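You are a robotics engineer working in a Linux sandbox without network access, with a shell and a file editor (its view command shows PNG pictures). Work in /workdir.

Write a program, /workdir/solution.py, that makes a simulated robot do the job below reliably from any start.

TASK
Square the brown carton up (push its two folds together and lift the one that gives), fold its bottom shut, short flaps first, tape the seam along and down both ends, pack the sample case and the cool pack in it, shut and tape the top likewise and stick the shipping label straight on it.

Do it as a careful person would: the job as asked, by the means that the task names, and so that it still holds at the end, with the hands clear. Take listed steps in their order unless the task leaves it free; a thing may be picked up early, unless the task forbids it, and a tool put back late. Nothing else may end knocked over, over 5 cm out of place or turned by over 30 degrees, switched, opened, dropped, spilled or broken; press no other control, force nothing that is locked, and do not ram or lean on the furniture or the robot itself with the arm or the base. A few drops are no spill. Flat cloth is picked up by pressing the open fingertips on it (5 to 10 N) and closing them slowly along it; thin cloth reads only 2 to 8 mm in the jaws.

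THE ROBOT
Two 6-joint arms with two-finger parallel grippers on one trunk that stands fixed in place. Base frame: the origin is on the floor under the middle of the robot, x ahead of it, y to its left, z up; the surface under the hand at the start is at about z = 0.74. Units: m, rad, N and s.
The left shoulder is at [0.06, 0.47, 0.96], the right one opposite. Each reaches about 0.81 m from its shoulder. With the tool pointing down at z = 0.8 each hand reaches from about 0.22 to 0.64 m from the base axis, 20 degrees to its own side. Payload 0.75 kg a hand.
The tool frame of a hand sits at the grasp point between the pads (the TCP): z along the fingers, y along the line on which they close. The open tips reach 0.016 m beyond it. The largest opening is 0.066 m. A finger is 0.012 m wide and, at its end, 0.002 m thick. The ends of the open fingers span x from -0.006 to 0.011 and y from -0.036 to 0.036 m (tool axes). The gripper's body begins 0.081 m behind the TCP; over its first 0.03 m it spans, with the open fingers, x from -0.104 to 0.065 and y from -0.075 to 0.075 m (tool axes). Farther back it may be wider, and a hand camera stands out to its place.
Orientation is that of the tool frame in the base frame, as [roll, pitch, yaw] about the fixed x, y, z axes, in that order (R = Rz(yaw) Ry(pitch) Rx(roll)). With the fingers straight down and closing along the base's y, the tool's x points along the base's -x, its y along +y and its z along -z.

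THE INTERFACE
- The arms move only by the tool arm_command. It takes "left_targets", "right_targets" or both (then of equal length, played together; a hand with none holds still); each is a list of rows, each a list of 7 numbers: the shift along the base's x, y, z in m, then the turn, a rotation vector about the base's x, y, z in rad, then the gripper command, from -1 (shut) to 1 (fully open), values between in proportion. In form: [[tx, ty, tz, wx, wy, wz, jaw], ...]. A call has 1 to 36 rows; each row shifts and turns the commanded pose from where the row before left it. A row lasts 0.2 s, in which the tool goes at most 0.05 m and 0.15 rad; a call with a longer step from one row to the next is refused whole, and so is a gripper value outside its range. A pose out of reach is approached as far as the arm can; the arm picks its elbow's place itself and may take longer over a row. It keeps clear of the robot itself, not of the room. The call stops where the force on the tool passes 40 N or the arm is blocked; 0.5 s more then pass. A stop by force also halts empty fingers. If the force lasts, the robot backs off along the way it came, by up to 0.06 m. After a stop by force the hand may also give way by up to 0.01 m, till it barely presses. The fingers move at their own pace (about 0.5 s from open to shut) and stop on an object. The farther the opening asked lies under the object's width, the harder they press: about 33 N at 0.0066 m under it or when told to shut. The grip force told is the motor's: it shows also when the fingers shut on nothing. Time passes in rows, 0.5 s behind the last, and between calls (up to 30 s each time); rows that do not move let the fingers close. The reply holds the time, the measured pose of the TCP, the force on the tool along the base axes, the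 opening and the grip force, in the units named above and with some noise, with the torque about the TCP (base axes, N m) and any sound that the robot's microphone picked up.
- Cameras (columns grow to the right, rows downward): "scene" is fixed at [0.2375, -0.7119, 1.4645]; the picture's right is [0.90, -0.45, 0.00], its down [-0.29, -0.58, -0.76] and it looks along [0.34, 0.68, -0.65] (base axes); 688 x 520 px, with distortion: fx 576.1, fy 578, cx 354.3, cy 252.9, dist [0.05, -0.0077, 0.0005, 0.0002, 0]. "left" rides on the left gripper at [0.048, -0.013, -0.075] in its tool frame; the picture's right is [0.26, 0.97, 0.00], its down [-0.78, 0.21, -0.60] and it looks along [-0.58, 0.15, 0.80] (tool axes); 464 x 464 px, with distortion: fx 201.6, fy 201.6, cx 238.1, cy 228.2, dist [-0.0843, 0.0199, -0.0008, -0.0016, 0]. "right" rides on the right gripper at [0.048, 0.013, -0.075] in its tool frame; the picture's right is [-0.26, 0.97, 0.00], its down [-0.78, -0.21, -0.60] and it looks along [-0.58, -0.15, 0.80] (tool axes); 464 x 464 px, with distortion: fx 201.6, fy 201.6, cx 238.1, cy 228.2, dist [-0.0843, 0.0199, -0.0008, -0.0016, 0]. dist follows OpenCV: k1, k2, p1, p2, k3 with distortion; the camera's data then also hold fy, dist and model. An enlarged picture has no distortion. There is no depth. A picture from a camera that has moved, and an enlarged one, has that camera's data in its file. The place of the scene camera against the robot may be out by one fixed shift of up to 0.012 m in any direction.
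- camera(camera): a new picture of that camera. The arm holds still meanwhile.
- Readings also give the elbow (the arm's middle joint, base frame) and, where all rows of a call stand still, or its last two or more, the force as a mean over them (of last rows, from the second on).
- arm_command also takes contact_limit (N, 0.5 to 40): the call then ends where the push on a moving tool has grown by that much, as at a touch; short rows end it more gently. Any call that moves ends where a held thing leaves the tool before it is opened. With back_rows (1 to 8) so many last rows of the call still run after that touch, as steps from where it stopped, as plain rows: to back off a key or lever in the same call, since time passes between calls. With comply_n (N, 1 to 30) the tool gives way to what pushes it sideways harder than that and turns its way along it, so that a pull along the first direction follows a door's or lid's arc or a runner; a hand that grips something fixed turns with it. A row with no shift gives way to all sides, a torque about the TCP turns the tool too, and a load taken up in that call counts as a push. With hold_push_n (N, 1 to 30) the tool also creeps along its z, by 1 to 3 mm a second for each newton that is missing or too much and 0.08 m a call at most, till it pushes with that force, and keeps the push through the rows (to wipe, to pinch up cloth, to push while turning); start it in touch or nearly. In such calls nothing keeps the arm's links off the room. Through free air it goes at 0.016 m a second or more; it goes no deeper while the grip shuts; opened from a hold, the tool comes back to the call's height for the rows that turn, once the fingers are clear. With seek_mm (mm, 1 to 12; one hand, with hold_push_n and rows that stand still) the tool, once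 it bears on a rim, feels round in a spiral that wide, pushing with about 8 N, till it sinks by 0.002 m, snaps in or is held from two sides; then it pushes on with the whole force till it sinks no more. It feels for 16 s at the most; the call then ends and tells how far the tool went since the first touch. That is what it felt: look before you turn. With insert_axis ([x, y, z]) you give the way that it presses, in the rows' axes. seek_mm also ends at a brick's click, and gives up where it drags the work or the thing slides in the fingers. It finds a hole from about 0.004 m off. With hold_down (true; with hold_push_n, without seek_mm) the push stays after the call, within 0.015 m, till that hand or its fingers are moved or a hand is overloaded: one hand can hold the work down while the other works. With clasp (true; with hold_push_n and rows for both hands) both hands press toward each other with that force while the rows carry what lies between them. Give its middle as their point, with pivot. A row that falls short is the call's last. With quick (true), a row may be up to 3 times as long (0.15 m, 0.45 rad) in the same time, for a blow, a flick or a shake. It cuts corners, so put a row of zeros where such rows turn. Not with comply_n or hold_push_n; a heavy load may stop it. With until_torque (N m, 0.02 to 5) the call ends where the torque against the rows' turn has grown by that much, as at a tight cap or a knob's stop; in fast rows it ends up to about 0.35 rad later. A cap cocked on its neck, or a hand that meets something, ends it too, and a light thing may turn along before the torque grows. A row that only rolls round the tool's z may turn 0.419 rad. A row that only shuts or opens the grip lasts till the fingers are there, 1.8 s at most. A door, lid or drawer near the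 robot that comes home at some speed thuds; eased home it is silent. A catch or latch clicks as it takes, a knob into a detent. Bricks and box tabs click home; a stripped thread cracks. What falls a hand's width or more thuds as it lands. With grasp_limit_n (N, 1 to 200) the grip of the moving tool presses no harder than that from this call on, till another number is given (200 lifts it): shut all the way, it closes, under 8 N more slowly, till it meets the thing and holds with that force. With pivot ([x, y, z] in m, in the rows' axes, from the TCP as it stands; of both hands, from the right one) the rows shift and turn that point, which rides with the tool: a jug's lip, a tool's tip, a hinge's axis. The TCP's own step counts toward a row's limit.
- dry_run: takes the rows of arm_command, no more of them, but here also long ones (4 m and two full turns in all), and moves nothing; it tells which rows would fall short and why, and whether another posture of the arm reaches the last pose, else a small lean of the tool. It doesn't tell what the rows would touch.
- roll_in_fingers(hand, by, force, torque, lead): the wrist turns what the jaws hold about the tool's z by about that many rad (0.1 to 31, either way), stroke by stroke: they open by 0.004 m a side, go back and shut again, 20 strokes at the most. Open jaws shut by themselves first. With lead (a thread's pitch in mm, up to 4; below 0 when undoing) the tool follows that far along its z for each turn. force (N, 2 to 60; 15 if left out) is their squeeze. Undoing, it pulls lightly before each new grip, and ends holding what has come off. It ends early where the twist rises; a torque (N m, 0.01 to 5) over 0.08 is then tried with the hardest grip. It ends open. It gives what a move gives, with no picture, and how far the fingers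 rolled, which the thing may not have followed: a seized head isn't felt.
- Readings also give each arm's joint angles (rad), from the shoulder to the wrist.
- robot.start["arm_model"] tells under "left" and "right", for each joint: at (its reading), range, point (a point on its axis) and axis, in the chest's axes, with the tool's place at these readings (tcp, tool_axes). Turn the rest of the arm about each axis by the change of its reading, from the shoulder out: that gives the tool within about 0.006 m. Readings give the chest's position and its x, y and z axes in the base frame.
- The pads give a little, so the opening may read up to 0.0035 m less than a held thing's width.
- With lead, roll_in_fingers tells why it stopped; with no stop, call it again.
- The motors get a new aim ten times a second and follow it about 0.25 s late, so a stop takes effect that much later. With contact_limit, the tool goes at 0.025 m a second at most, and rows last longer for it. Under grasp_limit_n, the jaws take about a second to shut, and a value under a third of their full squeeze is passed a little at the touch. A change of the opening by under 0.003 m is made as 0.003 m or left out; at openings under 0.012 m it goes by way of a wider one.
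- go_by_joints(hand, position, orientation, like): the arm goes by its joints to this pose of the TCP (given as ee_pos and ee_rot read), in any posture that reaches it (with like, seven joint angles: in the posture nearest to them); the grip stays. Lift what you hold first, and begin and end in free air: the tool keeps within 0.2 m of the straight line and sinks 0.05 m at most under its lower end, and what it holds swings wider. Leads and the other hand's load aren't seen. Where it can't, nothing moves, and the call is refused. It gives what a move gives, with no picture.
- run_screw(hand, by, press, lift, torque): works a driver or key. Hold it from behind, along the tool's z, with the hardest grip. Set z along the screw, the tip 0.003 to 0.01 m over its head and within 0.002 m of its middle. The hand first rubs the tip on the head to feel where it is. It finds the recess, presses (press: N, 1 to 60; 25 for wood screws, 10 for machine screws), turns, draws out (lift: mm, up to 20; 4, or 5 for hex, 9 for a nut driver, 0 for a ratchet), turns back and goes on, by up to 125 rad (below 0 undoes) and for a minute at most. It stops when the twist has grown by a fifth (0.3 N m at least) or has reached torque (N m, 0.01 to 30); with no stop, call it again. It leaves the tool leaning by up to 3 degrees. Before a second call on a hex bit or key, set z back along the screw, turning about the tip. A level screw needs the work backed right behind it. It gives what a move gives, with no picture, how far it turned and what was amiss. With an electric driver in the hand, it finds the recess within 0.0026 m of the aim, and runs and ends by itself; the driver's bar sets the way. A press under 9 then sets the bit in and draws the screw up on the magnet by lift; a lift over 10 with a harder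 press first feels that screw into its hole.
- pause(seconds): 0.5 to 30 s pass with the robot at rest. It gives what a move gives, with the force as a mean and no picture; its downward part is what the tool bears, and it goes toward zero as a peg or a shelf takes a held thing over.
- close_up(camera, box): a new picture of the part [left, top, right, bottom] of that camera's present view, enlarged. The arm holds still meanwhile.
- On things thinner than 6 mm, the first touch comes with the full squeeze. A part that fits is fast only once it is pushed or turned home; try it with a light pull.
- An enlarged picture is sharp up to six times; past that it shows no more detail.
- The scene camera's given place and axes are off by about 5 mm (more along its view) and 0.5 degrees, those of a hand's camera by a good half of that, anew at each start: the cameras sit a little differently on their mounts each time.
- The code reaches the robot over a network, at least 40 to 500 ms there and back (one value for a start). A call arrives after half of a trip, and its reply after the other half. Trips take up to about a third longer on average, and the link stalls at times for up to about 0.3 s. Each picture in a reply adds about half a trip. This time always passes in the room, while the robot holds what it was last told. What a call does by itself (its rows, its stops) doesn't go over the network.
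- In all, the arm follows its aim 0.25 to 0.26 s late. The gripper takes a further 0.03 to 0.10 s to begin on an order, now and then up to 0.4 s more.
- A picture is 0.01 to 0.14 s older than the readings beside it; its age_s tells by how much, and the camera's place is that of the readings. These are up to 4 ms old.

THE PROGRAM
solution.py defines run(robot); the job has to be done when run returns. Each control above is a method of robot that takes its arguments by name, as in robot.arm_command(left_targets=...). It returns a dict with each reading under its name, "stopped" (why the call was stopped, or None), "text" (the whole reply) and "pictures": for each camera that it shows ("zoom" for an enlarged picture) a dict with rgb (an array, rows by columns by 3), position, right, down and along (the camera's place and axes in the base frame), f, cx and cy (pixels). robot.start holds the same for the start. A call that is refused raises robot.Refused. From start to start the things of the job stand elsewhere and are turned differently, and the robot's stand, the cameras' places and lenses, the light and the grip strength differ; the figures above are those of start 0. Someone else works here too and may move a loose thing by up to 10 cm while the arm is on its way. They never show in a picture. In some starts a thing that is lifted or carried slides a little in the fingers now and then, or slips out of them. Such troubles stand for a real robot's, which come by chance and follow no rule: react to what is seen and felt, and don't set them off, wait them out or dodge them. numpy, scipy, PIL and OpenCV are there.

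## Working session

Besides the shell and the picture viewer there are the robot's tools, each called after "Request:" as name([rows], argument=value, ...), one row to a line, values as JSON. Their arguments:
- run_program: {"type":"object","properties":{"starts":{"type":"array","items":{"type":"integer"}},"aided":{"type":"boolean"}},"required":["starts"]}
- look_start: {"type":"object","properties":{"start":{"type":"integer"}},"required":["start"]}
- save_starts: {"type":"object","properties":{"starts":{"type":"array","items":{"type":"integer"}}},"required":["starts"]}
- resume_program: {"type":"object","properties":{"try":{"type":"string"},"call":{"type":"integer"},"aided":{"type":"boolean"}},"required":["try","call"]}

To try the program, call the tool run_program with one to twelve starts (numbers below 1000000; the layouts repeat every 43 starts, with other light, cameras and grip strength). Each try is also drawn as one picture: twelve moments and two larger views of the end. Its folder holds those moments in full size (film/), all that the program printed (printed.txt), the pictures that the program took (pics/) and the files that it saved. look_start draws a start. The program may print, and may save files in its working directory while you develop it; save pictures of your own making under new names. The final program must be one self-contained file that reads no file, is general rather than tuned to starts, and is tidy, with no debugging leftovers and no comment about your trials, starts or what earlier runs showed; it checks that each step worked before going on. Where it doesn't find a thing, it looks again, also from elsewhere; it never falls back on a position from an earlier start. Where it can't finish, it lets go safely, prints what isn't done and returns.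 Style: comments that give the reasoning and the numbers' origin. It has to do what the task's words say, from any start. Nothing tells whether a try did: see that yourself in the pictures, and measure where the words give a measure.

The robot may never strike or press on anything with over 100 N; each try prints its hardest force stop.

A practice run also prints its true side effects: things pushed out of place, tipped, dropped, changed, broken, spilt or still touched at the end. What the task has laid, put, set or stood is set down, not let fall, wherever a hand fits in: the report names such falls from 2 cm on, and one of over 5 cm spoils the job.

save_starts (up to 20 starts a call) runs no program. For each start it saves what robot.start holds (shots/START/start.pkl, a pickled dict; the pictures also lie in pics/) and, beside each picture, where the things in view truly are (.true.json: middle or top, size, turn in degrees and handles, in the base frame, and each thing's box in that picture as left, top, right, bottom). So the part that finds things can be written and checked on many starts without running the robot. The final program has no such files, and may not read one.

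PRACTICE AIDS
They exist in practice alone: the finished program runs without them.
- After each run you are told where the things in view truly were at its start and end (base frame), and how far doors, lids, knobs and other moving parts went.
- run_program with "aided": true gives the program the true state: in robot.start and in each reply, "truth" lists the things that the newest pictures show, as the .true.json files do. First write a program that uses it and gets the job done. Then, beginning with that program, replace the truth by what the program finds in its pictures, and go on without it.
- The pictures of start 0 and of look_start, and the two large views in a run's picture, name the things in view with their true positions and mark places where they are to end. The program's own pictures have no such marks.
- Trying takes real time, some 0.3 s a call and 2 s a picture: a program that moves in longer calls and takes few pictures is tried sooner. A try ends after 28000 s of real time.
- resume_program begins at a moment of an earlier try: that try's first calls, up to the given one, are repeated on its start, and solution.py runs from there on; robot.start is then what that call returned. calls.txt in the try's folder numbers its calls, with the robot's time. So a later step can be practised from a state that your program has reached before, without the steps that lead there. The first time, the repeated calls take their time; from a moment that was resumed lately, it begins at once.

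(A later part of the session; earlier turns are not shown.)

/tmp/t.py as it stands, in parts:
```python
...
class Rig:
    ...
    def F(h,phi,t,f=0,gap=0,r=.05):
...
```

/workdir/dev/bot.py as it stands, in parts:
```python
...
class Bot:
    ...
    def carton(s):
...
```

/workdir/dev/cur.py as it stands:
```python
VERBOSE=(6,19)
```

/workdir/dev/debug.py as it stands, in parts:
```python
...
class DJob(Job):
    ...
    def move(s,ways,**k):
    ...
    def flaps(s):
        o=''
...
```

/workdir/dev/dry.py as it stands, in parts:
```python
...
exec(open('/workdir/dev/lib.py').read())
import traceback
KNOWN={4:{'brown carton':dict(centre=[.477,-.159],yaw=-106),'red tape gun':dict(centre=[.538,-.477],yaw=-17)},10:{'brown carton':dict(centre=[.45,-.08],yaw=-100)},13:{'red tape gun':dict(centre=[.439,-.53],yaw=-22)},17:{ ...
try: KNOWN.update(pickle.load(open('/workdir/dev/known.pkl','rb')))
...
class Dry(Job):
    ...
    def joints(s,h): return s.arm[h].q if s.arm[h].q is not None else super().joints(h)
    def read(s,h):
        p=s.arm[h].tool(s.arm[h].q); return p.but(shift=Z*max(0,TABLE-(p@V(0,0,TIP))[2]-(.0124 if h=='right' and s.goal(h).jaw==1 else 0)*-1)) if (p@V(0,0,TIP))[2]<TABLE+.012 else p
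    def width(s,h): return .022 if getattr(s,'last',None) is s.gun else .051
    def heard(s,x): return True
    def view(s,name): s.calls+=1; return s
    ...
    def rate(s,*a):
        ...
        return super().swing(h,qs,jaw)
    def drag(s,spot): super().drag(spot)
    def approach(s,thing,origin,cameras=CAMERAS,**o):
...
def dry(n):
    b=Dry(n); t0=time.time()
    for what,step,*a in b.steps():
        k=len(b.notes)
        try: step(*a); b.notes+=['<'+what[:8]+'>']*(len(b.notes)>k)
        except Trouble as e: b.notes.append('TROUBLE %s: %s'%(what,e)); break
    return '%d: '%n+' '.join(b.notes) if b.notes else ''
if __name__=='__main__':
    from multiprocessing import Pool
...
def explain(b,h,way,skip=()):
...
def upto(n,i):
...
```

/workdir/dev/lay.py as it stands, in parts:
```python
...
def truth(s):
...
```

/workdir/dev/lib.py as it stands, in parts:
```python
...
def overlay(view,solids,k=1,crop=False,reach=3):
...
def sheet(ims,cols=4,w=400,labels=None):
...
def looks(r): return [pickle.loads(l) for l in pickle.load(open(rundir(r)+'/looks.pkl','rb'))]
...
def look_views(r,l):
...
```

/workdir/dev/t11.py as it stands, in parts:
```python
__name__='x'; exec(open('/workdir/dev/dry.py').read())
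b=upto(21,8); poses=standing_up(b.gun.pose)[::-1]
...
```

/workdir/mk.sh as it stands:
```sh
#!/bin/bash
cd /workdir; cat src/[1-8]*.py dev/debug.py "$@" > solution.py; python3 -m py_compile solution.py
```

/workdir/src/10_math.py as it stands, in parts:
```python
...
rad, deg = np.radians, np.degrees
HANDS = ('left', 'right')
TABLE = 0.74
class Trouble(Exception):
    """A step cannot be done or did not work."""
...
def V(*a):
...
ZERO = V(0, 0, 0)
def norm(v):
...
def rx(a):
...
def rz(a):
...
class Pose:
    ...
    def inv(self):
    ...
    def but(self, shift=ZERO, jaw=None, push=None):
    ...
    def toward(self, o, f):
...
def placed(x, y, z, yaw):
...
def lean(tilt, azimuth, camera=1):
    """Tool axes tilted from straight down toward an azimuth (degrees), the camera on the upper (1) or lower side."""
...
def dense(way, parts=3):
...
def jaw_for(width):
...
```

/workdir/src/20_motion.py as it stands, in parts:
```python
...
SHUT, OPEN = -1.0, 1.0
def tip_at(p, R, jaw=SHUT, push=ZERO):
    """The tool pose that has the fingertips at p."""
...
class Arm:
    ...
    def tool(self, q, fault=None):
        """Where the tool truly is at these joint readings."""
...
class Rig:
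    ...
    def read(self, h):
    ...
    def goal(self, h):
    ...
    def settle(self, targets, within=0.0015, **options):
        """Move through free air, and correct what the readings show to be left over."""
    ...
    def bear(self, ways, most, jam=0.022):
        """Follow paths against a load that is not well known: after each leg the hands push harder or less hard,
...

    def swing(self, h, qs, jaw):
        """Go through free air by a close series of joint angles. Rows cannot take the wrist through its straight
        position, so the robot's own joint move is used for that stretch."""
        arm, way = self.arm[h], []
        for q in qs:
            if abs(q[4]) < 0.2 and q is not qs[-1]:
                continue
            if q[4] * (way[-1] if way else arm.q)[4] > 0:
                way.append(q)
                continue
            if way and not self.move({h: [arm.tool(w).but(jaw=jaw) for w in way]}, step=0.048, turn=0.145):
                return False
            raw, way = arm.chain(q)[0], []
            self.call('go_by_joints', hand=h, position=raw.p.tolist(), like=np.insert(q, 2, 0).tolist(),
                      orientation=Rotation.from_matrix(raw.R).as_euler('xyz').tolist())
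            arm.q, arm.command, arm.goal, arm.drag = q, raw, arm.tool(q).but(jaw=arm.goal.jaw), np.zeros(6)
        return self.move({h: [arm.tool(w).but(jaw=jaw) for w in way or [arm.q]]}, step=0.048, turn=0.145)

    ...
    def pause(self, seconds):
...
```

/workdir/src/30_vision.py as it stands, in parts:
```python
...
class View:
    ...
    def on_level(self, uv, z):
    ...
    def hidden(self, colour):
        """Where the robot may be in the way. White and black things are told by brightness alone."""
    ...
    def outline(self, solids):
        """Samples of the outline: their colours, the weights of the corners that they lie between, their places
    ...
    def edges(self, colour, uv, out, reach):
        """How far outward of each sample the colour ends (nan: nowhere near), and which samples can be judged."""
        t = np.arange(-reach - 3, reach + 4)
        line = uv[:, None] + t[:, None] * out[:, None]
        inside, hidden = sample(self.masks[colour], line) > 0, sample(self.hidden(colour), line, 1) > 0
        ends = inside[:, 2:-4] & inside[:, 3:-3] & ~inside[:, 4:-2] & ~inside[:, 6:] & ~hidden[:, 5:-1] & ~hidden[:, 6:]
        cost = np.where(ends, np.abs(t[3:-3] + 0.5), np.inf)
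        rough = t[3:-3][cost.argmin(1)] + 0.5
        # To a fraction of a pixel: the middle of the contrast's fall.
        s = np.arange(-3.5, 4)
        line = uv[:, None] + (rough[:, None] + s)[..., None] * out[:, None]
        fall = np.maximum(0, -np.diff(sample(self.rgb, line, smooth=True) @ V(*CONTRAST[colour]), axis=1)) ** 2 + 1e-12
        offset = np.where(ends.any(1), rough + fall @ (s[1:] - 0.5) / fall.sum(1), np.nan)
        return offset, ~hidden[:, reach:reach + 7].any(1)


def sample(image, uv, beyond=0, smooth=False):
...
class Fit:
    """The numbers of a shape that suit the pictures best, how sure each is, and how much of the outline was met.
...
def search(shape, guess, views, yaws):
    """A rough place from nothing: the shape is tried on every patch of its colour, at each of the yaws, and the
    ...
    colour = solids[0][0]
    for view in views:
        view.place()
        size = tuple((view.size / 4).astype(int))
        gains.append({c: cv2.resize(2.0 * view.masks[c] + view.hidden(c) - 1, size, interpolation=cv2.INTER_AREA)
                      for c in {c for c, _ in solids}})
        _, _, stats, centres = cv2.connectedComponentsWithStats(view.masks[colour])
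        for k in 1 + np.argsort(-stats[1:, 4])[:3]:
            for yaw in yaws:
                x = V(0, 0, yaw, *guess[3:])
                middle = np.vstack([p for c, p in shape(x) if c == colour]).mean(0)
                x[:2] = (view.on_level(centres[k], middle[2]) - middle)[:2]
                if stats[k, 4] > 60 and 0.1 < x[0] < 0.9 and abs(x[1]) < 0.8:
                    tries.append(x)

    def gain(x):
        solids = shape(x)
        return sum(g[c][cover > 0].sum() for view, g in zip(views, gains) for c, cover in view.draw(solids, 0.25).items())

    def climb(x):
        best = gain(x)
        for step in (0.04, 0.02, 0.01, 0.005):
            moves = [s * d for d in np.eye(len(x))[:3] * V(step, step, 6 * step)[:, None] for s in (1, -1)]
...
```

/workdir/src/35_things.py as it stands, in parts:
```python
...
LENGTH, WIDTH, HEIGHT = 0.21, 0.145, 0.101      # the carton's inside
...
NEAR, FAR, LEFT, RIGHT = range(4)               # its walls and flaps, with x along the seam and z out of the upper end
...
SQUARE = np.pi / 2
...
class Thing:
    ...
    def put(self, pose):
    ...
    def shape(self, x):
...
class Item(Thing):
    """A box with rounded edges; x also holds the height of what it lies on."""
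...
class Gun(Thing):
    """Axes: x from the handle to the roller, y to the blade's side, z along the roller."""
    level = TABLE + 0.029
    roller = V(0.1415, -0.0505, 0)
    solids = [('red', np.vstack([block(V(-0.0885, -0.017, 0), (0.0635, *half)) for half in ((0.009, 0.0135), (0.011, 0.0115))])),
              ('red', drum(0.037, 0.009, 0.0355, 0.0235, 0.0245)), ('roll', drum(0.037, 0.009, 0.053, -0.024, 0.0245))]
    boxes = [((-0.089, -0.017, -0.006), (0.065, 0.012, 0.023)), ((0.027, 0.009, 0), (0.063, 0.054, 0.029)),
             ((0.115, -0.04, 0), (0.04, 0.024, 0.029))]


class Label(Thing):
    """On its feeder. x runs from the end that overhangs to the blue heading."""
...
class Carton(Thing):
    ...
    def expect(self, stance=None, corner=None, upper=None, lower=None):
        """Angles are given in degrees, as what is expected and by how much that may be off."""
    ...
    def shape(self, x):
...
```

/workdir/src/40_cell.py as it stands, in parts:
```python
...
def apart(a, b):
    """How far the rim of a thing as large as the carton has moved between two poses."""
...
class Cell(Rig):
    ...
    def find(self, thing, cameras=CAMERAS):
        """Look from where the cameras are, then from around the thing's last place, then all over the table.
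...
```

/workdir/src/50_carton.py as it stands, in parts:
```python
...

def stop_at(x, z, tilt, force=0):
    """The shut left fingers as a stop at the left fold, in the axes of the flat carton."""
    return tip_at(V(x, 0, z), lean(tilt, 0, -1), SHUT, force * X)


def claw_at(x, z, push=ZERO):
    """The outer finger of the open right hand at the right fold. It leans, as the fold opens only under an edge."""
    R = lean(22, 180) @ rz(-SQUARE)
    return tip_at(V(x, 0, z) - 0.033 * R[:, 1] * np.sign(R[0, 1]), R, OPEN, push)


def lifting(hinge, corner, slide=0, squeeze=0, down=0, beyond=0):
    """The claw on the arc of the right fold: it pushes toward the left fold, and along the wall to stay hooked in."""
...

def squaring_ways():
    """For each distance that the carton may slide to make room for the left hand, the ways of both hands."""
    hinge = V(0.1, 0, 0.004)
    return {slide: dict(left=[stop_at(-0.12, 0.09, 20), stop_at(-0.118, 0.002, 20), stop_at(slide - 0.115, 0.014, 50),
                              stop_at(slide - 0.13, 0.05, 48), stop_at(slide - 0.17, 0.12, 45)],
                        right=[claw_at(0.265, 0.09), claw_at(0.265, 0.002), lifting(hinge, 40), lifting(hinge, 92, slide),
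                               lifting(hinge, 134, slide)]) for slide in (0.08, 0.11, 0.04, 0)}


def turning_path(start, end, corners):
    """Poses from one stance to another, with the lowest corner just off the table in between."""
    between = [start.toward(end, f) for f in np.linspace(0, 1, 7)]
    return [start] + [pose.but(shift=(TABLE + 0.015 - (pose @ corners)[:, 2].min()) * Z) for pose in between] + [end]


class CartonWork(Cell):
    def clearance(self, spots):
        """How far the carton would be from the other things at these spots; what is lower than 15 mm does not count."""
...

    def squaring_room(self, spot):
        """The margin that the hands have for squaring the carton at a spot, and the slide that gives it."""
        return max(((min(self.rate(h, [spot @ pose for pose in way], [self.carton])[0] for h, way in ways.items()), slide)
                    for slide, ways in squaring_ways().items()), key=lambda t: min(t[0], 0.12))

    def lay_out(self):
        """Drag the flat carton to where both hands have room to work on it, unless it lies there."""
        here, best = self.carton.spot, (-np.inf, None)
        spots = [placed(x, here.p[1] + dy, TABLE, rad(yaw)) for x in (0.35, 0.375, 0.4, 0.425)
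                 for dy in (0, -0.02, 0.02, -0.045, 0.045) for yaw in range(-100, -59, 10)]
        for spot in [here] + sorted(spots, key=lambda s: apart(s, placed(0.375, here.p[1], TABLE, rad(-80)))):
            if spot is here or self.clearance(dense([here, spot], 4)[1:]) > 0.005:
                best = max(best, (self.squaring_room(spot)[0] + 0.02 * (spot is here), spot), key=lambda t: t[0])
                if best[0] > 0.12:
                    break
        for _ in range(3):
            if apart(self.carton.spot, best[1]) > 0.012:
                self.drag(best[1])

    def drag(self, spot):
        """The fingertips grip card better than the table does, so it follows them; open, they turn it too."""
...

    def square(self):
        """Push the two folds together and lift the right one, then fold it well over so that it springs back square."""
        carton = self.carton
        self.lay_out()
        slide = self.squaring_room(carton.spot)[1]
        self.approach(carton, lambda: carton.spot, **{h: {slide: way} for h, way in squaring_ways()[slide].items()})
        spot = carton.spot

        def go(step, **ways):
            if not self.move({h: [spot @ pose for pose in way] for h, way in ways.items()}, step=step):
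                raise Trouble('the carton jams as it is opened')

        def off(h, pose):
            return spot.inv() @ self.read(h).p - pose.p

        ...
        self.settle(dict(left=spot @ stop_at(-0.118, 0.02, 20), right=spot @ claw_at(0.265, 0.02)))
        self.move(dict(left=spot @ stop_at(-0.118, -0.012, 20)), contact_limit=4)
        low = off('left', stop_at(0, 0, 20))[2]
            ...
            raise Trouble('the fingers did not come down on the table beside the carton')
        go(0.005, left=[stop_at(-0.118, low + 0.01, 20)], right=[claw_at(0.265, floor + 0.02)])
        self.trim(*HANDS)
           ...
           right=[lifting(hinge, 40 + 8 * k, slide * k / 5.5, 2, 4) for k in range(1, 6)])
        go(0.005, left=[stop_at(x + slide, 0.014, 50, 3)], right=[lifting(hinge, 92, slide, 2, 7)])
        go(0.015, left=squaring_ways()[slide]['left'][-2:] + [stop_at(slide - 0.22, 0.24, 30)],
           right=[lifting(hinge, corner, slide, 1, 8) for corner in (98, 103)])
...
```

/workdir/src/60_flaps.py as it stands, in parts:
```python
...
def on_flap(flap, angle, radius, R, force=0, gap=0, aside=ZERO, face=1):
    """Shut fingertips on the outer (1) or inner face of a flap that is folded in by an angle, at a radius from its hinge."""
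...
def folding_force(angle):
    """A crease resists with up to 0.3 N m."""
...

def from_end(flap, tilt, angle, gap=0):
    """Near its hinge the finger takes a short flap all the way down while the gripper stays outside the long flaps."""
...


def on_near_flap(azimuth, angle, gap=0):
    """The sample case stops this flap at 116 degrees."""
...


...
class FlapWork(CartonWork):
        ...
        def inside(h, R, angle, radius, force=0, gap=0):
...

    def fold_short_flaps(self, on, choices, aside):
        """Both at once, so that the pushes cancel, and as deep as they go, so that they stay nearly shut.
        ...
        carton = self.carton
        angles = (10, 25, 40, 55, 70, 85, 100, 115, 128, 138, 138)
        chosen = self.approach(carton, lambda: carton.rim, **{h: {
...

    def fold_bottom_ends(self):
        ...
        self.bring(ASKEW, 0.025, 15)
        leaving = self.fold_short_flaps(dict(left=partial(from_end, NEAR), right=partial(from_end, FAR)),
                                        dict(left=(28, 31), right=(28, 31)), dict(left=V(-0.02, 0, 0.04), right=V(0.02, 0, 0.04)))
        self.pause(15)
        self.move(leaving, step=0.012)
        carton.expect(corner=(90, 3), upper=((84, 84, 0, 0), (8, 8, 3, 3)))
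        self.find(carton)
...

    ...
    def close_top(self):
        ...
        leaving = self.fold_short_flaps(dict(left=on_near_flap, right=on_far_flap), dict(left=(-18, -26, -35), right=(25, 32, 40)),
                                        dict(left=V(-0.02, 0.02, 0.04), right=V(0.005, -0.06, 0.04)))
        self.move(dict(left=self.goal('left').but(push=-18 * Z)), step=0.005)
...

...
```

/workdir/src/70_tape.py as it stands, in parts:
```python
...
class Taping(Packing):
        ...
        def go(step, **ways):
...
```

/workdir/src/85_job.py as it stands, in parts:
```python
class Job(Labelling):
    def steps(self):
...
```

```bash
cd /workdir; cat > /tmp/x.py <<'E'
exec(open('/workdir/dev/lib.py').read())
for run in ('079_start1000','079_start1024','079_start1010'):
    for l in looks(run):
        if not l['ok']: f=l['fit']; print(run,l['thing'].name,f.x,f.spread,l['thing'].least_share)
ims=[]
for run in ('079_start1000','079_start1024','079_start1010'):
    l=[l for l in looks(run) if not l['ok']][0]; W=look_views(run,l); th=l['thing']
    W=[w for w in W if len(w.outline(th.shape(l['fit'].x))[0])>15]
    ims+=[overlay(w,th.shape(l['fit'].x),3,True) for w in W[:5]]+[np.zeros((9,9,3),np.uint8)]*(5-len(W))
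sheet(ims,5,280)
E
python3 /tmp/x.py; grep -h "saw \(cool\|sample\|ship\|tape\)" runs/079*/log.txt | cut -c1-110; cat dev/h.py; python3 dev/h.py 079_start1003 38 46 right
```

```text
079_start1000 tape gun [ 0.53 -0.38  2.12] [0.   0.   0.07] 0.6
079_start1024 tape gun [ 0.45 -0.43  1.47] [0.   0.   0.07] 0.6
079_start1010 cool pack [0.36 0.14 0.12 0.74] [0.   0.   0.01 0.  ] 0.6
  [19] saw cool pack slrlllrrr 0.87/149 [466 260] -85 e[-3 2 1] -0.1
  [19] saw sample case slrlllrrr 0.85/123 [362 250] 95 e[-3 1 1] 0.1
  [22] saw tape gun slr 0.89/166 [471 -351] -12 e[-1 2 0] 0.6
  [22] saw shipping label slrlllrrr 0.84/248 [599 243] 4 e[-5 1 0] -0.1
  [19] saw cool pack slrlllrrr 0.96/116 [312 210] -90 e[-2 2 0] -0.3
  [19] saw sample case slrlllrrr 0.96/111 [416 209] -90 e[-2 1 1] -0.5
  [19] saw tape gun slrlllrrr 0.82/229 [376 -392] 0 e[-1 0 0] 0.1
  [19] saw shipping label slrlllrrr 0.71/167 [537 205] 17 e[-4 1 0] 0.1
  [22] saw cool pack slr 0.75/64 [358 138] 7 e[0 1 0] 0.8
  [22] saw sample case slrlllrrr 0.92/119 [370 35] 7 e[0 2 1] 0.7
  [22] saw tape gun slrlllrrr 0.64/140 0.64/141 0.63/142 [438 -602] 97 e[52 -27 0] -80.7
  [22] saw shipping label slrlllrrr 0.83/158 [536 34] 9 e[0 1 0] -0.4
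  [19] saw cool pack slrlllrrr 0.76/78 [407 208] 13 e[0 1 0] 0.2
  [19] saw sample case slrlllrrr 0.66/90 [382 310] 13 e[-1 1 0] -0.1
  [19] saw tape gun slrlllrrr 0.93/384 [457 -449] 0 e[0 1 0] 0.1
  [19] saw shipping label slrlllrrr 0.69/122 [585 140] 0 e[-1 0 0] 0.1
  [19] saw cool pack slrlllrrr 0.97/117 [312 256] 84 e[-1 0 1] -0.0
  [19] saw sample case slrlllrrr 0.94/218 [416 245] 84 e[0 0 1] 0.0
  [22] saw tape gun slr 0.82/169 [410 -411] 9 e[2 0 0] 0.3
  [22] saw shipping label slrlllrrr 0.84/274 [551 141] -5 e[-2 0 0] 0.7
  [19] saw cool pack slrlllrrr 0.96/114 [348 166] 77 e[4 3 0] -0.2
  [19] saw sample case slrlllrrr 0.99/144 [448 142] 77 e[2 3 1] -0.3
  [19] saw tape gun slrlllrrr 0.68/310 [521 -523] 95 e[51 -21 0] -89.1
  [19] saw shipping label slrlllrrr 0.75/159 [588 92] 11 e[2 2 0] 0.2
"""python3 dev/h.py run first last [hands]: the calls of a run"""
import pickle,sys,glob,numpy as np,re
np.set_printoptions(precision=2,suppress=True,linewidth=200)
H=pickle.load(open(glob.glob('/workdir/runs/'+sys.argv[1]+'*')[0]+'/hist.pkl','rb'))
for n,name,k,r in H:
    if int(sys.argv[2])<=n<=int(sys.argv[3]) and 'left_ee_pos' in r:
        o='%d %s%s'%(n,name[:3],max([len(v) for a,v in k.items() if 'targets' in a]+[0]))
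        for h in (sys.argv[4:] or ['left','right']): o+=' |%s q%s F%s w%.1f'%(np.round(1e3*np.array(r[h+'_ee_pos'])).astype(int),np.delete(r[h+'_joint angles'],2),np.round(r[h+'_contact_force']).astype(int),1e3*r[h+'_grip_width'])
        print(re.sub(' +',' ',o).replace('[ ','['))
38 arm3 |[363 -98 779] q[0.88 0.6 1.7 0.03 0.65 -0.04] F[0 1 2] w66.1
39 arm1 |[367 -96 784] q[0.88 0.59 1.69 0. 0.65 -0.03] F[1 0 -4] w66.1
40 arm1 |[365 -93 786] q[0.89 0.59 1.69 0.02 0.65 -0.04] F[2 4 -3] w66.1
41 arm8 |[363 -94 771] q[0.89 0.61 1.71 0.02 0.61 -0.04] F[0 0 19] w66.1
42 arm1 |[362 -96 772] q[0.89 0.61 1.72 -0. 0.6 0.04] F[4 4 12] w65.8
43 arm2 |[358 -101 771] q[0.91 0.59 1.74 -0.06 0.6 0.28] F[5 3 13] w65.8
44 arm2 |[353 -104 771] q[0.92 0.59 1.75 -0.1 0.62 0.51] F[4 -1 13] w65.5
45 arm1 |[353 -104 771] q[0.92 0.59 1.75 -0.11 0.62 0.51] F[5 -2 12] w65.5
46 arm10 |[346 -94 864] q[0.95 0.41 1.69 -0.08 0.85 0.47] F[0 1 -3] w66.1
```

View /workdir/pics/s.png

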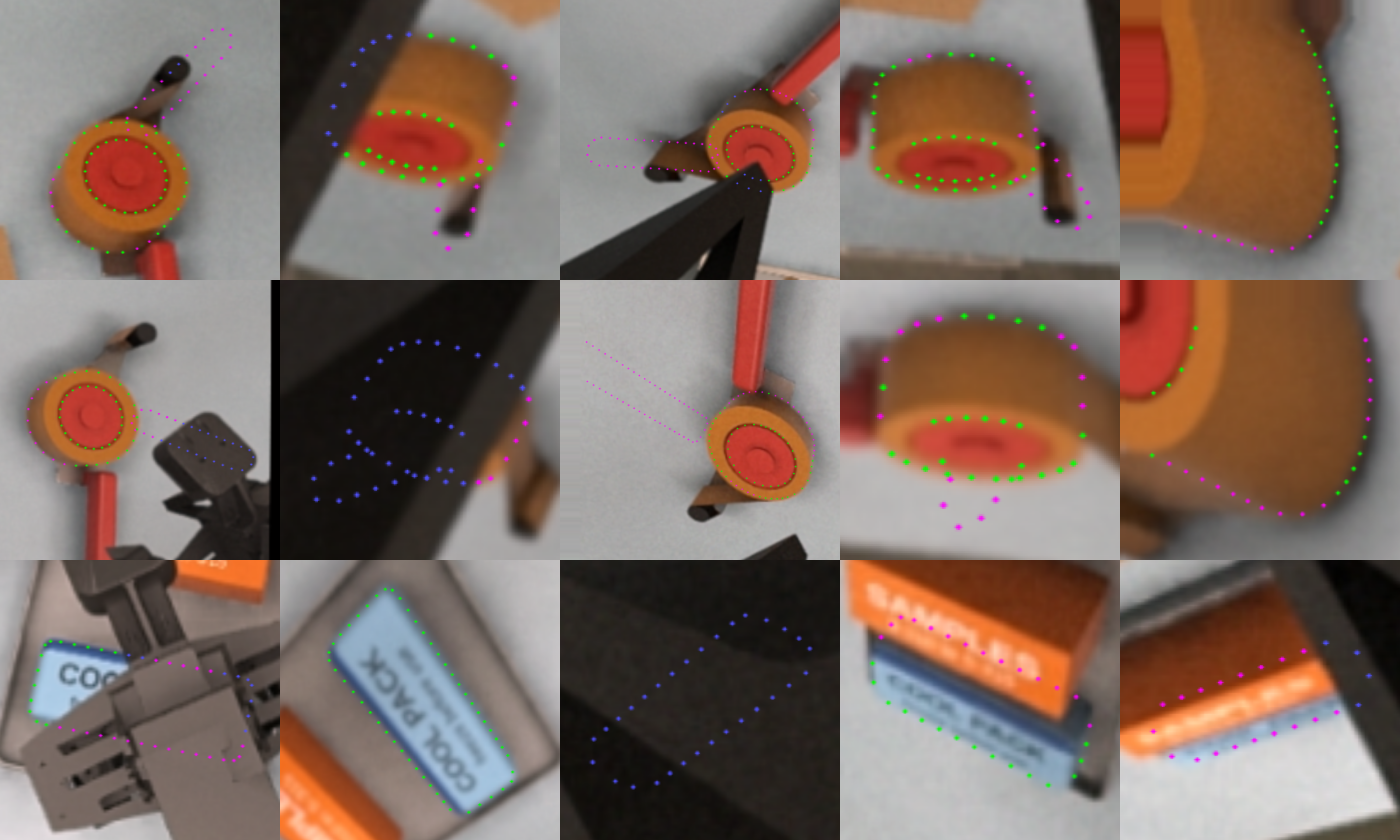

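```bash
cd /workdir; cat > /tmp/x.py <<'E'
import sys; sys.argv=['x']
src=open('/workdir/dev/dry.py').read().replace("if __name__=='__main__':","if 0:"); exec(src)
for n in (14,21,35):
    b=upto(n,1); print(n,b.carton.x[:3])
    sp=b.carton.spot
    for sl in (.08,):
        w=squaring_ways()[sl]
        explain(b,'left',[sp@p for p in w['left']],[b.carton]); explain(b,'right',[sp@p for p in w['right']],[b.carton])
print(sorted((int(truth(n)['brown carton']['yaw']),n) for n in range(43) if 'brown carton' in truth(n)))
E
python3 /tmp/x.py | sed 's/  */ /g'
```

```text
14 [ 0.38 -0.05 -0.93]
rate -0.05
[0.31 0.05 0.84] [ 1.05 0.42 1.78 -0.08 0.59 0.18] [('trunk', 100, 6), ('cool pack', 102, 27)]
[0.31 0.05 0.76] [ 1.05 0.62 1.8 -0.12 0.38 0.23] [('cool pack', 20, 16), ('table', 38, 23)]
[ 0.36 -0.01 0.76] [ 1.05 0.74 1.82 0.34 -0.3 -0.25] [('carton', 15, 23), ('table', 16, 6)]
[0.35 0. 0.8 ] [ 1.06 0.61 1.88 0.5 -0.21 -0.4 ] [('tray', 48, 16), ('cool pack', 51, 16)]
[0.32 0.03 0.87] [ 1.07 0.34 2.01 1.7 -0.1 -1.6 ] [('cool pack', 94, 16), ('trunk', 99, 6)]
rate 0.11
[ 0.53 -0.24 0.86] [ 0.32 0.79 1.08 0.37 1.41 -0.41] [('back', 49, 3), ('tape gun', 109, 23)]
[ 0.53 -0.24 0.77] [ 0.32 0.92 1.13 0.38 1.24 -0.48] [('back', 11, 3), ('table', 37, 22)]
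[ 0.5 -0.2 0.86] [ 0.42 0.72 1.18 0.38 1.35 -0.33] [('back', 82, 3), ('tape gun', 115, 23)]
[ 0.47 -0.17 0.92] [ 0.49 0.64 1.15 0.38 1.43 -0.23] [('back', 124, 3), ('tape gun', 165, 23)]
[ 0.42 -0.09 0.88] [ 0.67 0.66 1.26 0.41 1.25 -0.11] [('carton', 131, 22), ('table', 144, 22)]
21 [ 0.37 -0.19 -1.43]
rate -0.02
[ 0.35 -0.06 0.84] [ 1.03 0.8 1.08 0.17 0.94 -0.48] [('sample case', 77, 27), ('tray', 110, 27)]
[ 0.35 -0.06 0.76] [ 1.03 0.95 1.1 0.19 0.77 -0.52] [('sample case', -2, 6), ('tray', 23, 27)]
[ 0.36 -0.14 0.76] [ 1.02 1.04 1.13 1.15 0.34 -1.4 ] [('carton', 15, 23), ('table', 16, 6)]
[ 0.36 -0.12 0.8 ] [ 1.01 0.92 1.22 0.98 0.37 -1.24] [('sample case', 28, 17), ('tray', 40, 16)]
[ 0.35 -0.09 0.87] [ 0.99 0.68 1.39 0.77 0.45 -1.04] [('sample case', 73, 6), ('tray', 115, 6)]
rate 0.06
[ 0.4 -0.42 0.86] [-0.08 0.23 2.05 0.45 0.99 -0.49] [('tape gun', 73, 23), ('carton', 123, 22)]
[ 0.4 -0.42 0.77] [-0.08 0.46 2.09 0.56 0.76 -0.66] [('tape gun', 5, 21), ('table', 37, 22)]
[ 0.39 -0.37 0.86] [ 0.07 0.19 2.08 0.48 0.95 -0.36] [('tape gun', 110, 23), ('carton', 120, 22)]
[ 0.39 -0.34 0.92] [ 0.18 0.09 2.01 0.44 1.07 -0.18] [('tape gun', 171, 23), ('carton', 172, 22)]
[ 0.38 -0.24 0.88] [ 0.45 0.21 2. 0.49 0.87 -0. ] [('carton', 131, 22), ('table', 144, 22)]
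35 [ 0.37 0.02 -1.78]
rate -0.05
[0.4 0.14 0.84] [ 0.64 0.47 1.7 0.42 0.87 -1.4 ] [('sample case', 68, 23), ('shipping label', 93, 27)]
[0.4 0.14 0.76] [ 0.64 0.65 1.73 0.52 0.68 -1.53] [('sample case', -1, 16), ('tray', 22, 23)]
[0.38 0.07 0.76] [ 0.62 0.78 1.72 1.37 0.8 -2.26] [('sample case', -5, 17), ('tray', 0, 6)]
[0.38 0.08 0.8 ] [ 0.6 0.66 1.76 1.25 0.81 -2.14] [('sample case', 8, 6), ('shipping label', 34, 10)]
[0.39 0.12 0.87] [ 0.53 0.46 1.8 1.03 0.9 -1.93] [('sample case', 73, 16), ('shipping label', 88, 16)]
rate 0.17
[ 0.32 -0.21 0.86] [0.64 0.1 2.24 0.49 0.56 0.47] [('tape gun', 88, 22), ('tape gun', 114, 22)]
[ 0.32 -0.21 0.77] [0.64 0.37 2.28 0.91 0.32 0. ] [('tape gun', 36, 3), ('table', 37, 22)]
[ 0.33 -0.16 0.86] [0.74 0.2 2.07 0.4 0.59 0.65] [('tape gun', 109, 22), ('carton', 120, 22)]
[ 0.34 -0.13 0.92] [0.8 0.18 1.88 0.29 0.77 0.83] [('tape gun', 166, 22), ('carton', 172, 22)]
[ 0.36 -0.03 0.88] [0.91 0.49 1.55 0.24 0.77 0.98] [('carton', 131, 22), ('table', 144, 22)]
[(-130, 13), (-115, 8), (-114, 17), (-106, 7), (-105, 5), (-102, 19), (-102, 35), (-101, 29), (-97, 11), (-97, 26), (-97, 37), (-93, 12), (-90, 2), (-90, 15), (-90, 23), (-90, 24), (-90, 25), (-90, 27), (-90, 28), (-90, 39), (-90, 40), (-90, 41), (-90, 42), (-87, 3), (-86, 31), (-85, 22), (-83, 36), (-82, 21), (-82, 34), (-80, 0), (-78, 1), (-77, 16), (-76, 33), (-75, 9), (-70, 18), (-63, 32), (-62, 30), (-60, 20), (-59, 6), (-53, 14), (-53, 38)]
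```

```bash
cd /workdir; cat > dev/ed.py <<'E'
def sub(f,a,b):
    import glob; f=glob.glob('/workdir/src/%s*'%f)[0] if '/' not in f else '/workdir/'+f
    s=open(f).read(); assert s.count(a)==1,(f,a[:60],s.count(a)); open(f,'w').write(s.replace(a,b))
def between(f,a,b,new):
    """replace from the start of a up to the start of b"""
    import glob; f=glob.glob('/workdir/src/%s*'%f)[0] if '/' not in f else '/workdir/'+f
    s=open(f).read(); assert s.count(a)==1,(f,a[:60],s.count(a)); i=s.index(a); j=s.index(b,i+1) if b else len(s); open(f,'w').write(s[:i]+new+s[j:])
E
python3 - <<'E'
exec(open('/workdir/dev/ed.py').read())
between('50','def stop_at(','def claw_at','''def left_stop(roll, x, z, tilt, force=0):
    """The shut left fingers as a stop at the left fold, in the axes of the flat carton."""
    return tip_at(V(x, 0, z), rx(rad(roll)) @ lean(tilt, 0, -1), SHUT, force * X)


''')
between('50','def squaring_ways(','def turning_path','''def squaring_ways(slide):
    """The ways that each hand may take if the carton slides this far to make room for the left one."""
    hinge = V(0.1, 0, 0.004)
    stops = ((-0.12, 0.09, 20), (-0.118, 0.002, 20), (slide - 0.115, 0.016, 50), (slide - 0.13, 0.05, 48), (slide - 0.17, 0.12, 45))
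    return dict(left={roll: [left_stop(roll, *stop) for stop in stops] for roll in (0, -16, 16)},
                right={0: [claw_at(0.265, 0.09), claw_at(0.265, 0.002), lifting(hinge, 40), lifting(hinge, 92, slide),
                           lifting(hinge, 134, slide)]})


''')
between('50','    def squaring_room(','    def drag(','''    def squaring_room(self, spot):
        """The margin that the hands have for squaring the carton at a spot, and the slide that gives it."""
        return max(((min(max(self.rate(h, [spot @ pose for pose in way], [self.carton])[0] for way in ways.values())
                         for h, ways in squaring_ways(slide).items()), slide) for slide in (0.08, 0.11, 0.04, 0)),
                   key=lambda t: min(t[0], 0.12))

    def lay_out(self):
        """Drag the flat carton to where both hands have room to work on it, unless it lies there."""
        for _ in range(3):
            here = self.carton.spot
            best = (self.squaring_room(here)[0] + 0.04, here)
            spots = [placed(x, here.p[1] + dy, TABLE, here.yaw) for x in np.arange(0.32, 0.46, 0.02) for dy in np.arange(-0.06, 0.07, 0.02)]
            for spot in sorted(spots, key=lambda s: apart(s, here)):
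                if best[0] < 0.13 and self.clearance(dense([here, spot], 4)[1:]) > 0.005:
                    best = max(best, (self.squaring_room(spot)[0], spot), key=lambda t: t[0])
            if best[1] is here:
                return
            self.drag(best[1])

''')
sub('50',"self.approach(carton, lambda: carton.spot, **{h: {slide: way} for h, way in squaring_ways()[slide].items()})\n        spot = carton.spot",
"roll = self.approach(carton, lambda: carton.spot, **squaring_ways(slide))['left']\n        spot, stop_at = carton.spot, partial(left_stop, roll)")
sub('50',"squaring_ways()[slide]['left'][-2:]","squaring_ways(slide)['left'][roll][-2:]")
sub('50',"stop_at(x + slide, 0.014, 50, 3)","stop_at(x + slide, 0.016, 50, 3)")
sub('dev/dry.py',"    def drag(s,spot): super().drag(spot)","    def drag(s,spot): s.notes.append('drag%s'%(1e3*(spot.p-s.carton.spot.p)[:2]).round()); super().drag(spot)")
sub('dev/dry.py',"in b.steps():\n        k=","in b.steps()[:int(os.environ.get('N',99))]:\n        k=")
sub('dev/dry.py',"import traceback","import traceback,os")
E
time N=5 OMP_NUM_THREADS=1 python3 dev/dry.py | sed 's/  */ /g'
```

```text
0: drag[-6. 40.] <square t>
1: drag[-6. 40.] <square t>
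2: drag[-27. 0.] <square t>
3: drag[-76. -20.] <square t>
4: drag[-97. 0.] <square t>
6: 11/6 <square t>
7: drag[-32. -20.] <square t>
8: drag[-78. -60.] <square t>
9: drag[-3. 20.] 5/3 <square t> 25/6 <turn it >
10: drag[-30. -20.] <square t>
11: drag[ 10. -20.] <square t>
12: drag[-109. -40.] <square t>
13: !-0.60 0.07 TROUBLE square the carton: the left hand has no room to get at the carton
15: drag[-77. -40.] <square t>
16: drag[-74. 0.] <square t>
17: drag[-22. 20.] <square t>
18: drag[-47. 20.] <square t> 16/6 <turn it >
20: !0.10 -0.03 TROUBLE square the carton: the right hand has no room to get at the carton
21: drag[ -8. -20.] 4/3 <square t> 11/6 <turn it >
22: drag[-23. 0.] <square t>
23: drag[-127. -60.] <square t>
24: drag[-27. -40.] <square t>
25: drag[-27. 0.] <square t>
26: drag[-40. -40.] <square t>
27: drag[-27. 0.] <square t>
28: drag[-37. 0.] <square t>
29: drag[-66. -20.] <square t>
30: !0.11 -0.05 TROUBLE square the carton: the right hand has no room to get at the carton
32: drag[-35. 0.] <square t>
33: 11/3 <square t> 25/6 <turn it >
34: drag[-79. -40.] 18/3 <square t>
35: !-0.05 0.17 TROUBLE square the carton: the left hand has no room to get at the carton
36: drag[-35. 0.] <square t>
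38: drag[ 15. -20.] <square t>
39: drag[-27. -40.] <square t>
40: drag[-27. -40.] <square t>
41: drag[-27. -40.] <square t>
42: drag[-27. -40.] <square t>
real	1m9.412s
user	2m15.518s
sys	0m0.181s
```

```bash
cd /workdir; python3 - <<'E'
exec(open('/workdir/dev/ed.py').read())
# feel
sub('20','''    def swing(self, h, qs, jaw):''','''    def feel(self, poses, force=6):
        """Press down on what lies within a centimetre of where each pose expects it, and tell how much higher it
        lies. The soft arm shows that better than the force does: in free air it sinks by 1 mm for each newton."""
        levels = {h: 0.0 for h in poses}
        for _ in range(3):
            self.move({h: pose.but(shift=levels[h] * Z, push=-force * Z) for h, pose in poses.items()}, step=0.004)
            lags = {h: self.read(h).p[2] - self.goal(h).p[2] for h in poses}
            levels = {h: levels[h] + lags[h] for h in poses}
            if min(lags.values()) > -0.002 and max(levels.values()) < 0.01:
                return levels
        raise Trouble('a hand does not come down where it should')

    def swing(self, h, qs, jaw):''')
between('50',"        self.move(dict(left=spot @ stop_at(-0.118, -0.012, 20)), contact_limit=4)","        go(0.005, left=[stop_at(-0.118, low + 0.01",
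'''        low, floor = self.feel(dict(left=spot @ stop_at(-0.118, 0.001, 20), right=spot @ claw_at(0.265, 0.001))).values()
        low, floor = low + 0.001, floor + 0.001
        if max(abs(low), abs(floor)) > 0.007:
            raise Trouble('the fingers did not come down on the table beside the carton')
''')
between('50','    def lay_out(','    def square(','''    def lay_out(self):
        """Turn and drag the flat carton to where both hands have room to work on it, unless it lies there."""
        for _ in range(5):
            here = self.carton.spot
            best = (self.squaring_room(here)[0] + 0.04, here, here)
            turns = [placed(*here.p, yaw) for yaw in rad((-95, -85, -75)) if abs(yaw - here.yaw) > rad(7)]
            routes = [(turned, placed(x, here.p[1] + dy, TABLE, turned.yaw)) for turned in [here] + turns
                      for x in np.arange(0.33, 0.44, 0.02) for dy in np.arange(-0.06, 0.07, 0.02)]
            for turned, spot in sorted(routes, key=lambda route: 3 * apart(here, route[0]) + apart(*route)):
                if best[0] < 0.13 and self.clearance(dense([here, turned, spot])[1:]) > min(0.005, self.clearance([here]) - 0.002):
                    best = max(best, (self.squaring_room(spot)[0] - 0.02 * (turned is not here), turned, spot), key=lambda t: t[0])
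            _, turned, spot = best
            if spot is here:
                return
            self.drag(*((spot, WIDTH / 2) if turned is here else (turned, 0.22)))

    def drag(self, spot, x):
        """The fingertips grip card better than the table does, so it follows them: straight if they press on its
        middle, and round its middle if they press on its end."""
        carton = self.carton
        bearing = deg(np.arctan2(*(carton.spot @ (x * X) - self.arm['right'].shoulder)[1::-1]) - carton.x[2])
        presses = {(tilt, y): tip_at(V(x, y, 0.012), lean(tilt, bearing, -1), OPEN) for y in (0, -0.04) for tilt in (10, 25, 35)}
        chosen = self.approach(carton, lambda: carton.spot, right={
            choice: [press.but(shift=0.09 * Z), press, carton.spot.inv() @ spot @ press] for choice, press in presses.items()})
        press = presses[chosen['right']]
        self.settle(dict(right=carton.spot @ press.but(shift=0.015 * Z)))
        press = press.but(shift=self.feel(dict(right=carton.spot @ press))['right'] * Z)
        self.bear(dict(right=[carton.spot.toward(spot, f) @ press.but(push=-12 * Z) for f in (0, 0.15, 0.4, 0.7, 1, 1)]), 7, jam=0.04)
        self.move(dict(right=[spot @ press, spot @ press.but(shift=0.09 * Z)]))
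        carton.put(spot)
        self.find(carton)

''')
sub('dev/dry.py',"def drag(s,spot): s.notes.append('drag%s'%(1e3*(spot.p-s.carton.spot.p)[:2]).round()); super().drag(spot)","def drag(s,spot,x): s.notes.append('drag%s%d'%((1e3*(spot.p-s.carton.spot.p)[:2]).round(),deg(spot.yaw-s.carton.spot.yaw))); super().drag(spot,x)\n    def feel(s,poses,*a): s.move(poses); return {h:0. for h in poses}")
between('dev/dry.py',"    def read(s,h):","    def width","    def read(s,h): return s.arm[h].tool(s.arm[h].q)\n")
# pinch folding
between('60','def from_end(','def on_near_flap','''def astride(flap, choice, angle, gap=0):
    """The open hand astride a short wall, the inner finger on its flap. Turned this way, the gripper stays outside
    the long flaps. At 128 degrees, shutting the jaws to 30 mm folds the flap on to 148."""
    tilt, side = choice
    R = lean(np.interp(angle, (40, 110), (42, tilt)), 180 * (flap == FAR)) @ rz(side * SQUARE)
    pose = on_flap(flap, angle, np.interp(angle, (85, 128), (0.045, 0.05)), R, folding_force(angle) * (not gap), gap)
    return pose.but(shift=-0.033 * R[:, 1] * np.sign(R[2, 1]), jaw=OPEN)


''')
sub('60','def fold_short_flaps(self, on, choices, aside):','def fold_short_flaps(self, on, choices, aside, last):')
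sub('60','angles = (10, 25, 40, 55, 70, 85, 100, 115, 128, 138, 138)','angles = (10, 25, 40, 55, 70, 85, 100, 115, last - 5, last)')
between('60',"        leaving = self.fold_short_flaps(dict(left=partial(from_end","        self.move(leaving, step=0.012)\n        carton.expect(corner=(90, 3)",
'''        leaving = self.fold_short_flaps(dict(left=partial(astride, NEAR), right=partial(astride, FAR)),
                                        {h: list(product((26, 30), (1, -1))) for h in HANDS},
                                        dict(left=V(-0.02, 0, 0.04), right=V(0.02, 0, 0.04)), 128)
        deepest = {h: self.goal(h) for h in HANDS}
        self.move({h: [pose.but(jaw=jaw_for(width), push=-4 * Z) for width in (0.055, 0.045, 0.036, 0.029)]
                   for h, pose in deepest.items()}, grasp_limit_n=14)
        self.pause(15)
        self.move({h: pose.but(push=ZERO) for h, pose in deepest.items()}, grasp_limit_n=200)
''')
sub('60',"dict(left=V(-0.02, 0.02, 0.04), right=V(0.005, -0.06, 0.04)))","dict(left=V(-0.02, 0.02, 0.04), right=V(0.005, -0.06, 0.04)), 140)")
sub('60',"upper=((84, 84, 0, 0), (8, 8, 3, 3)))","upper=((86, 86, 0, 0), (8, 8, 3, 3)))")
# search and measure
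sub('30','''            for yaw in yaws:
                x = V(0, 0, yaw, *guess[3:])
                middle = np.vstack([p for c, p in shape(x) if c == colour]).mean(0)
                x[:2] = (view.on_level(centres[k], middle[2]) - middle)[:2]
                if stats[k, 4] > 60 and 0.1 < x[0] < 0.9 and abs(x[1]) < 0.8:
                    tries.append(x)
''','''            for yaw in yaws:
                middles = [p.mean(0) for c, p in shape(V(0, 0, yaw, *guess[3:])) if c == colour]
                for middle in middles if len(middles) < 3 else [np.mean(middles, 0)]:
                    x, y, _ = view.on_level(centres[k], middle[2]) - middle
                    if stats[k, 4] > 60 and 0.1 < x < 0.9 and abs(y) < 0.8:
                        tries.append(V(x, y, yaw, *guess[3:]))
''')
sub('30','''        return offset, ~hidden[:, reach:reach + 7].any(1)''','''        behind = sum(sample(self.masks[c], uv - 3 * out) for c in ('card', 'orange', 'blue') if c != colour) * ~inside[:, reach]
        return offset, ~hidden[:, reach:reach + 7].any(1) & (behind == 0)''')
sub('35',"    roller = V(0.1415, -0.0505, 0)\n","    roller = V(0.1415, -0.0505, 0)\n    least_share = 0.74\n")
E
cat > /tmp/x.py <<'E'
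exec(open('/workdir/dev/lib.py').read())
for run in sorted(glob.glob('runs/079*')):
    run=run[5:]; o=run
    L=looks(run); W=look_views(run,L[1])
    for th in (Gun('red tape gun'),Item('cool pack', 'blue', (0.14, 0.052, 0.034), 0.006),Item('sample case', 'orange', (0.13, 0.052, 0.054), 0.0025),Label('shipping label')):
        t0=time.time(); t=L[-1]['T'][th.name]; F=[Fit(th.shape,g,th.loose,W) for g in search(th.shape,th.x,W,th.x[2]+th.turns)]
        o+=' |'+' '.join('%.2f/%d%s'%(f.share,f.met,'' if norm(f.x[:2]-t['centre'][:2])<.008 else '!') for f in F[:2])+' %.0fs'%(time.time()-t0)
    print(o)
E
python3 /tmp/x.py;  time N=5 OMP_NUM_THREADS=1 python3 dev/dry.py | sed 's/  */ /g; s/<square t>//' | tr '\n' ';'
```

```text
079_start1000 |0.95/365 0.95/365 1s |0.87/149 0.87/149 0s |0.85/123 0.85/123 0s |0.84/247 0.84/247 0s
079_start1003 |0.96/229 0.96/228 1s |0.96/116 0.96/116 0s |0.96/110 0.96/110 0s |0.72/167 0.72/166 0s
079_start1010 |0.95/196 0.95/196 1s |0.70/78 0.70/78 0s |0.99/119 0.99/119 0s |0.84/158 0.84/158 0s
079_start1017 |0.97/382 0.97/382 1s |0.76/78 0.76/78 0s |0.75/91 0.74/90 0s |0.70/122 0.70/122 0s
079_start1024 |0.97/278 0.97/278 1s |0.97/117 0.97/117 0s |0.96/218 0.96/218 0s |0.85/276 0.85/276 0s
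079_start302 |0.96/417 0.96/417 1s |0.96/114 0.96/114 0s |0.99/144 0.99/144 0s |0.75/159 0.75/160 0s
0: drag[ 4. 40.]0 ;1: drag[ 4. 40.]0 ;2: drag[-37. 0.]0 ;3: drag[0. 0.]-8 drag[-26. -20.]0 ;4: drag[-127. 20.]0 ;6: drag[0. 0.]-15 drag[ 1. 40.]0 ;7: drag[-42. -20.]0 ;8: drag[0. 0.]19 drag[-88. -20.]0 ;9: drag[0. 0.]-10 drag[-33. 0.]0 ;10: drag[-40. -20.]0 ;11: drag[ 0. -40.]0 ;12: drag[-99. -40.]0 ;13: drag[0. 0.]35 drag[-50. 40.]0 ;15: drag[-67. -40.]0 ;16: drag[0. 0.]-7 drag[-24. 0.]0 ;17: drag[-32. 20.]0 ;18: drag[0. 0.]-15 drag[-57. 0.]0 ;19: drag[ 17. -20.]0 ;20: drag[0. 0.]-35 3/25 ;21: drag[0. 0.]-13 drag[-38. -40.]0 ;22: drag[-13. 0.]0 ;23: drag[-137. 0.]0 ;24: drag[-37. -40.]0 ;25: drag[-37. 0.]0 ;26: drag[-30. -40.]0 ;27: drag[-37. 0.]0 ;28: drag[-27. 0.]0 ;29: drag[0. 0.]15 drag[-76. -20.]0 ;30: drag[0. 0.]-33 1 ;32: drag[0. 0.]-22 drag[-65. 0.]0 ;33: drag[0. 0.]-19 ;34: drag[0. 0.]-13 drag[-129. -40.]0 drag[ 0. -20.]0 ;35: drag[-20. -20.]0 2/14 ;36: drag[-25. 0.]0 ;38: drag[0. 0.]-42 drag[-15. -20.]0 ;39: drag[-37. -40.]0 ;40: drag[-37. -40.]0 ;41: drag[-37. -40.]0 ;42: drag[-37. -40.]0 ;
real	1m52.235s
user	3m41.796s
sys	0m0.224s
```

```bash
cd /workdir; cat > /tmp/x.py <<'E'
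import sys; sys.argv=['x']
src=open('/workdir/dev/dry.py').read().replace("if __name__=='__main__':","if 0:"); exec(src)
for n in (35,20):
    b=upto(n,1); h=b.carton.spot; print(n,b.carton.x[:3],b.gun.x,b.clearance([h]))
    for yaw in (h.yaw,rad(-90),rad(-80)):
        print(int(deg(yaw)),' / '.join(' '.join('%d(%d)'%(100*b.squaring_room(sp)[0],1e3*b.clearance([sp])) for dy in (-.06,-.04,-.02,0,.02) for sp in [placed(x,h.p[1]+dy,TABLE,yaw)]) for x in (.33,.37,.41)))
E
python3 /tmp/x.py | sed 's/  */ /g'
```

```text
35 [ 0.37 0.02 -1.78] [ 0.41 -0.35 0. ] 0.0016420157724572407
-102 14(-14) 4(-12) 3(-12) 0(-12) -2(-12) / 13(-14) 2(-1) 2(6) -4(1) -7(0) / 8(-14) -2(-1) -2(0) -12(-15) -12(-15)
-90 15(-1) 17(15) 11(15) 5(15) 0(4) / -8(-1) -8(15) -7(15) -1(15) -3(5) / -20(-1) -20(-3) -9(-15) -2(-15) -8(-14)
-80 -19(2) -19(15) -3(15) 3(7) -2(0) / -20(1) -20(15) -8(15) 3(9) 0(0) / -20(-4) -20(1) -8(3) -5(-3) -6(-8)
20 [ 0.35 -0.1 -1.05] [ 0.41 -0.44 0.12] 0.0013769098349880257
-59 -20(-14) -20(-14) -20(0) 0(0) 2(0) / 3(-14) 4(-14) 5(-14) 7(-1) -2(0) / 3(-22) 5(-22) 8(-22) 4(-22) 2(-22)
-90 -7(-14) 11(-14) 2(-1) 1(15) -8(15) / -8(-14) -10(-14) -12(0) -14(14) -1(15) / -20(-14) -20(-14) -20(0) -20(14) -6(15)
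-80 -20(-14) -20(-7) -20(12) -15(15) -2(12) / -20(-14) -20(-12) -20(5) -20(15) -8(14) / -20(-14) -20(-14) -20(-1) -20(15) -7(15)
```

```bash
cd /workdir; cat > dev/known.py <<'E'
import pickle,glob
exec(open('/workdir/dev/lib.py').read())
K={}
for d in sorted(glob.glob('/workdir/runs/*/looks.pkl')):
    r=d.split('/')[-2]
    try: L=[l for l in looks(r) if l['n']<30]
    except Exception: continue
    if L and 'red tape gun' in L[-1]['T']: K[int(r.split('start')[1])%43]={'red tape gun':L[-1]['T']['red tape gun']}|({'brown carton':L[1]['T']['brown carton']} if len(L)>1 else {})
pickle.dump(K,open('/workdir/dev/known.pkl','wb')); print(sorted(K))
E
python3 dev/known.py; echo "VERBOSE=(3,6,19)" > dev/cur.py; ./mk.sh dev/cur.py
```

```text
[1, 4, 11, 14, 17, 21, 28, 35]
```

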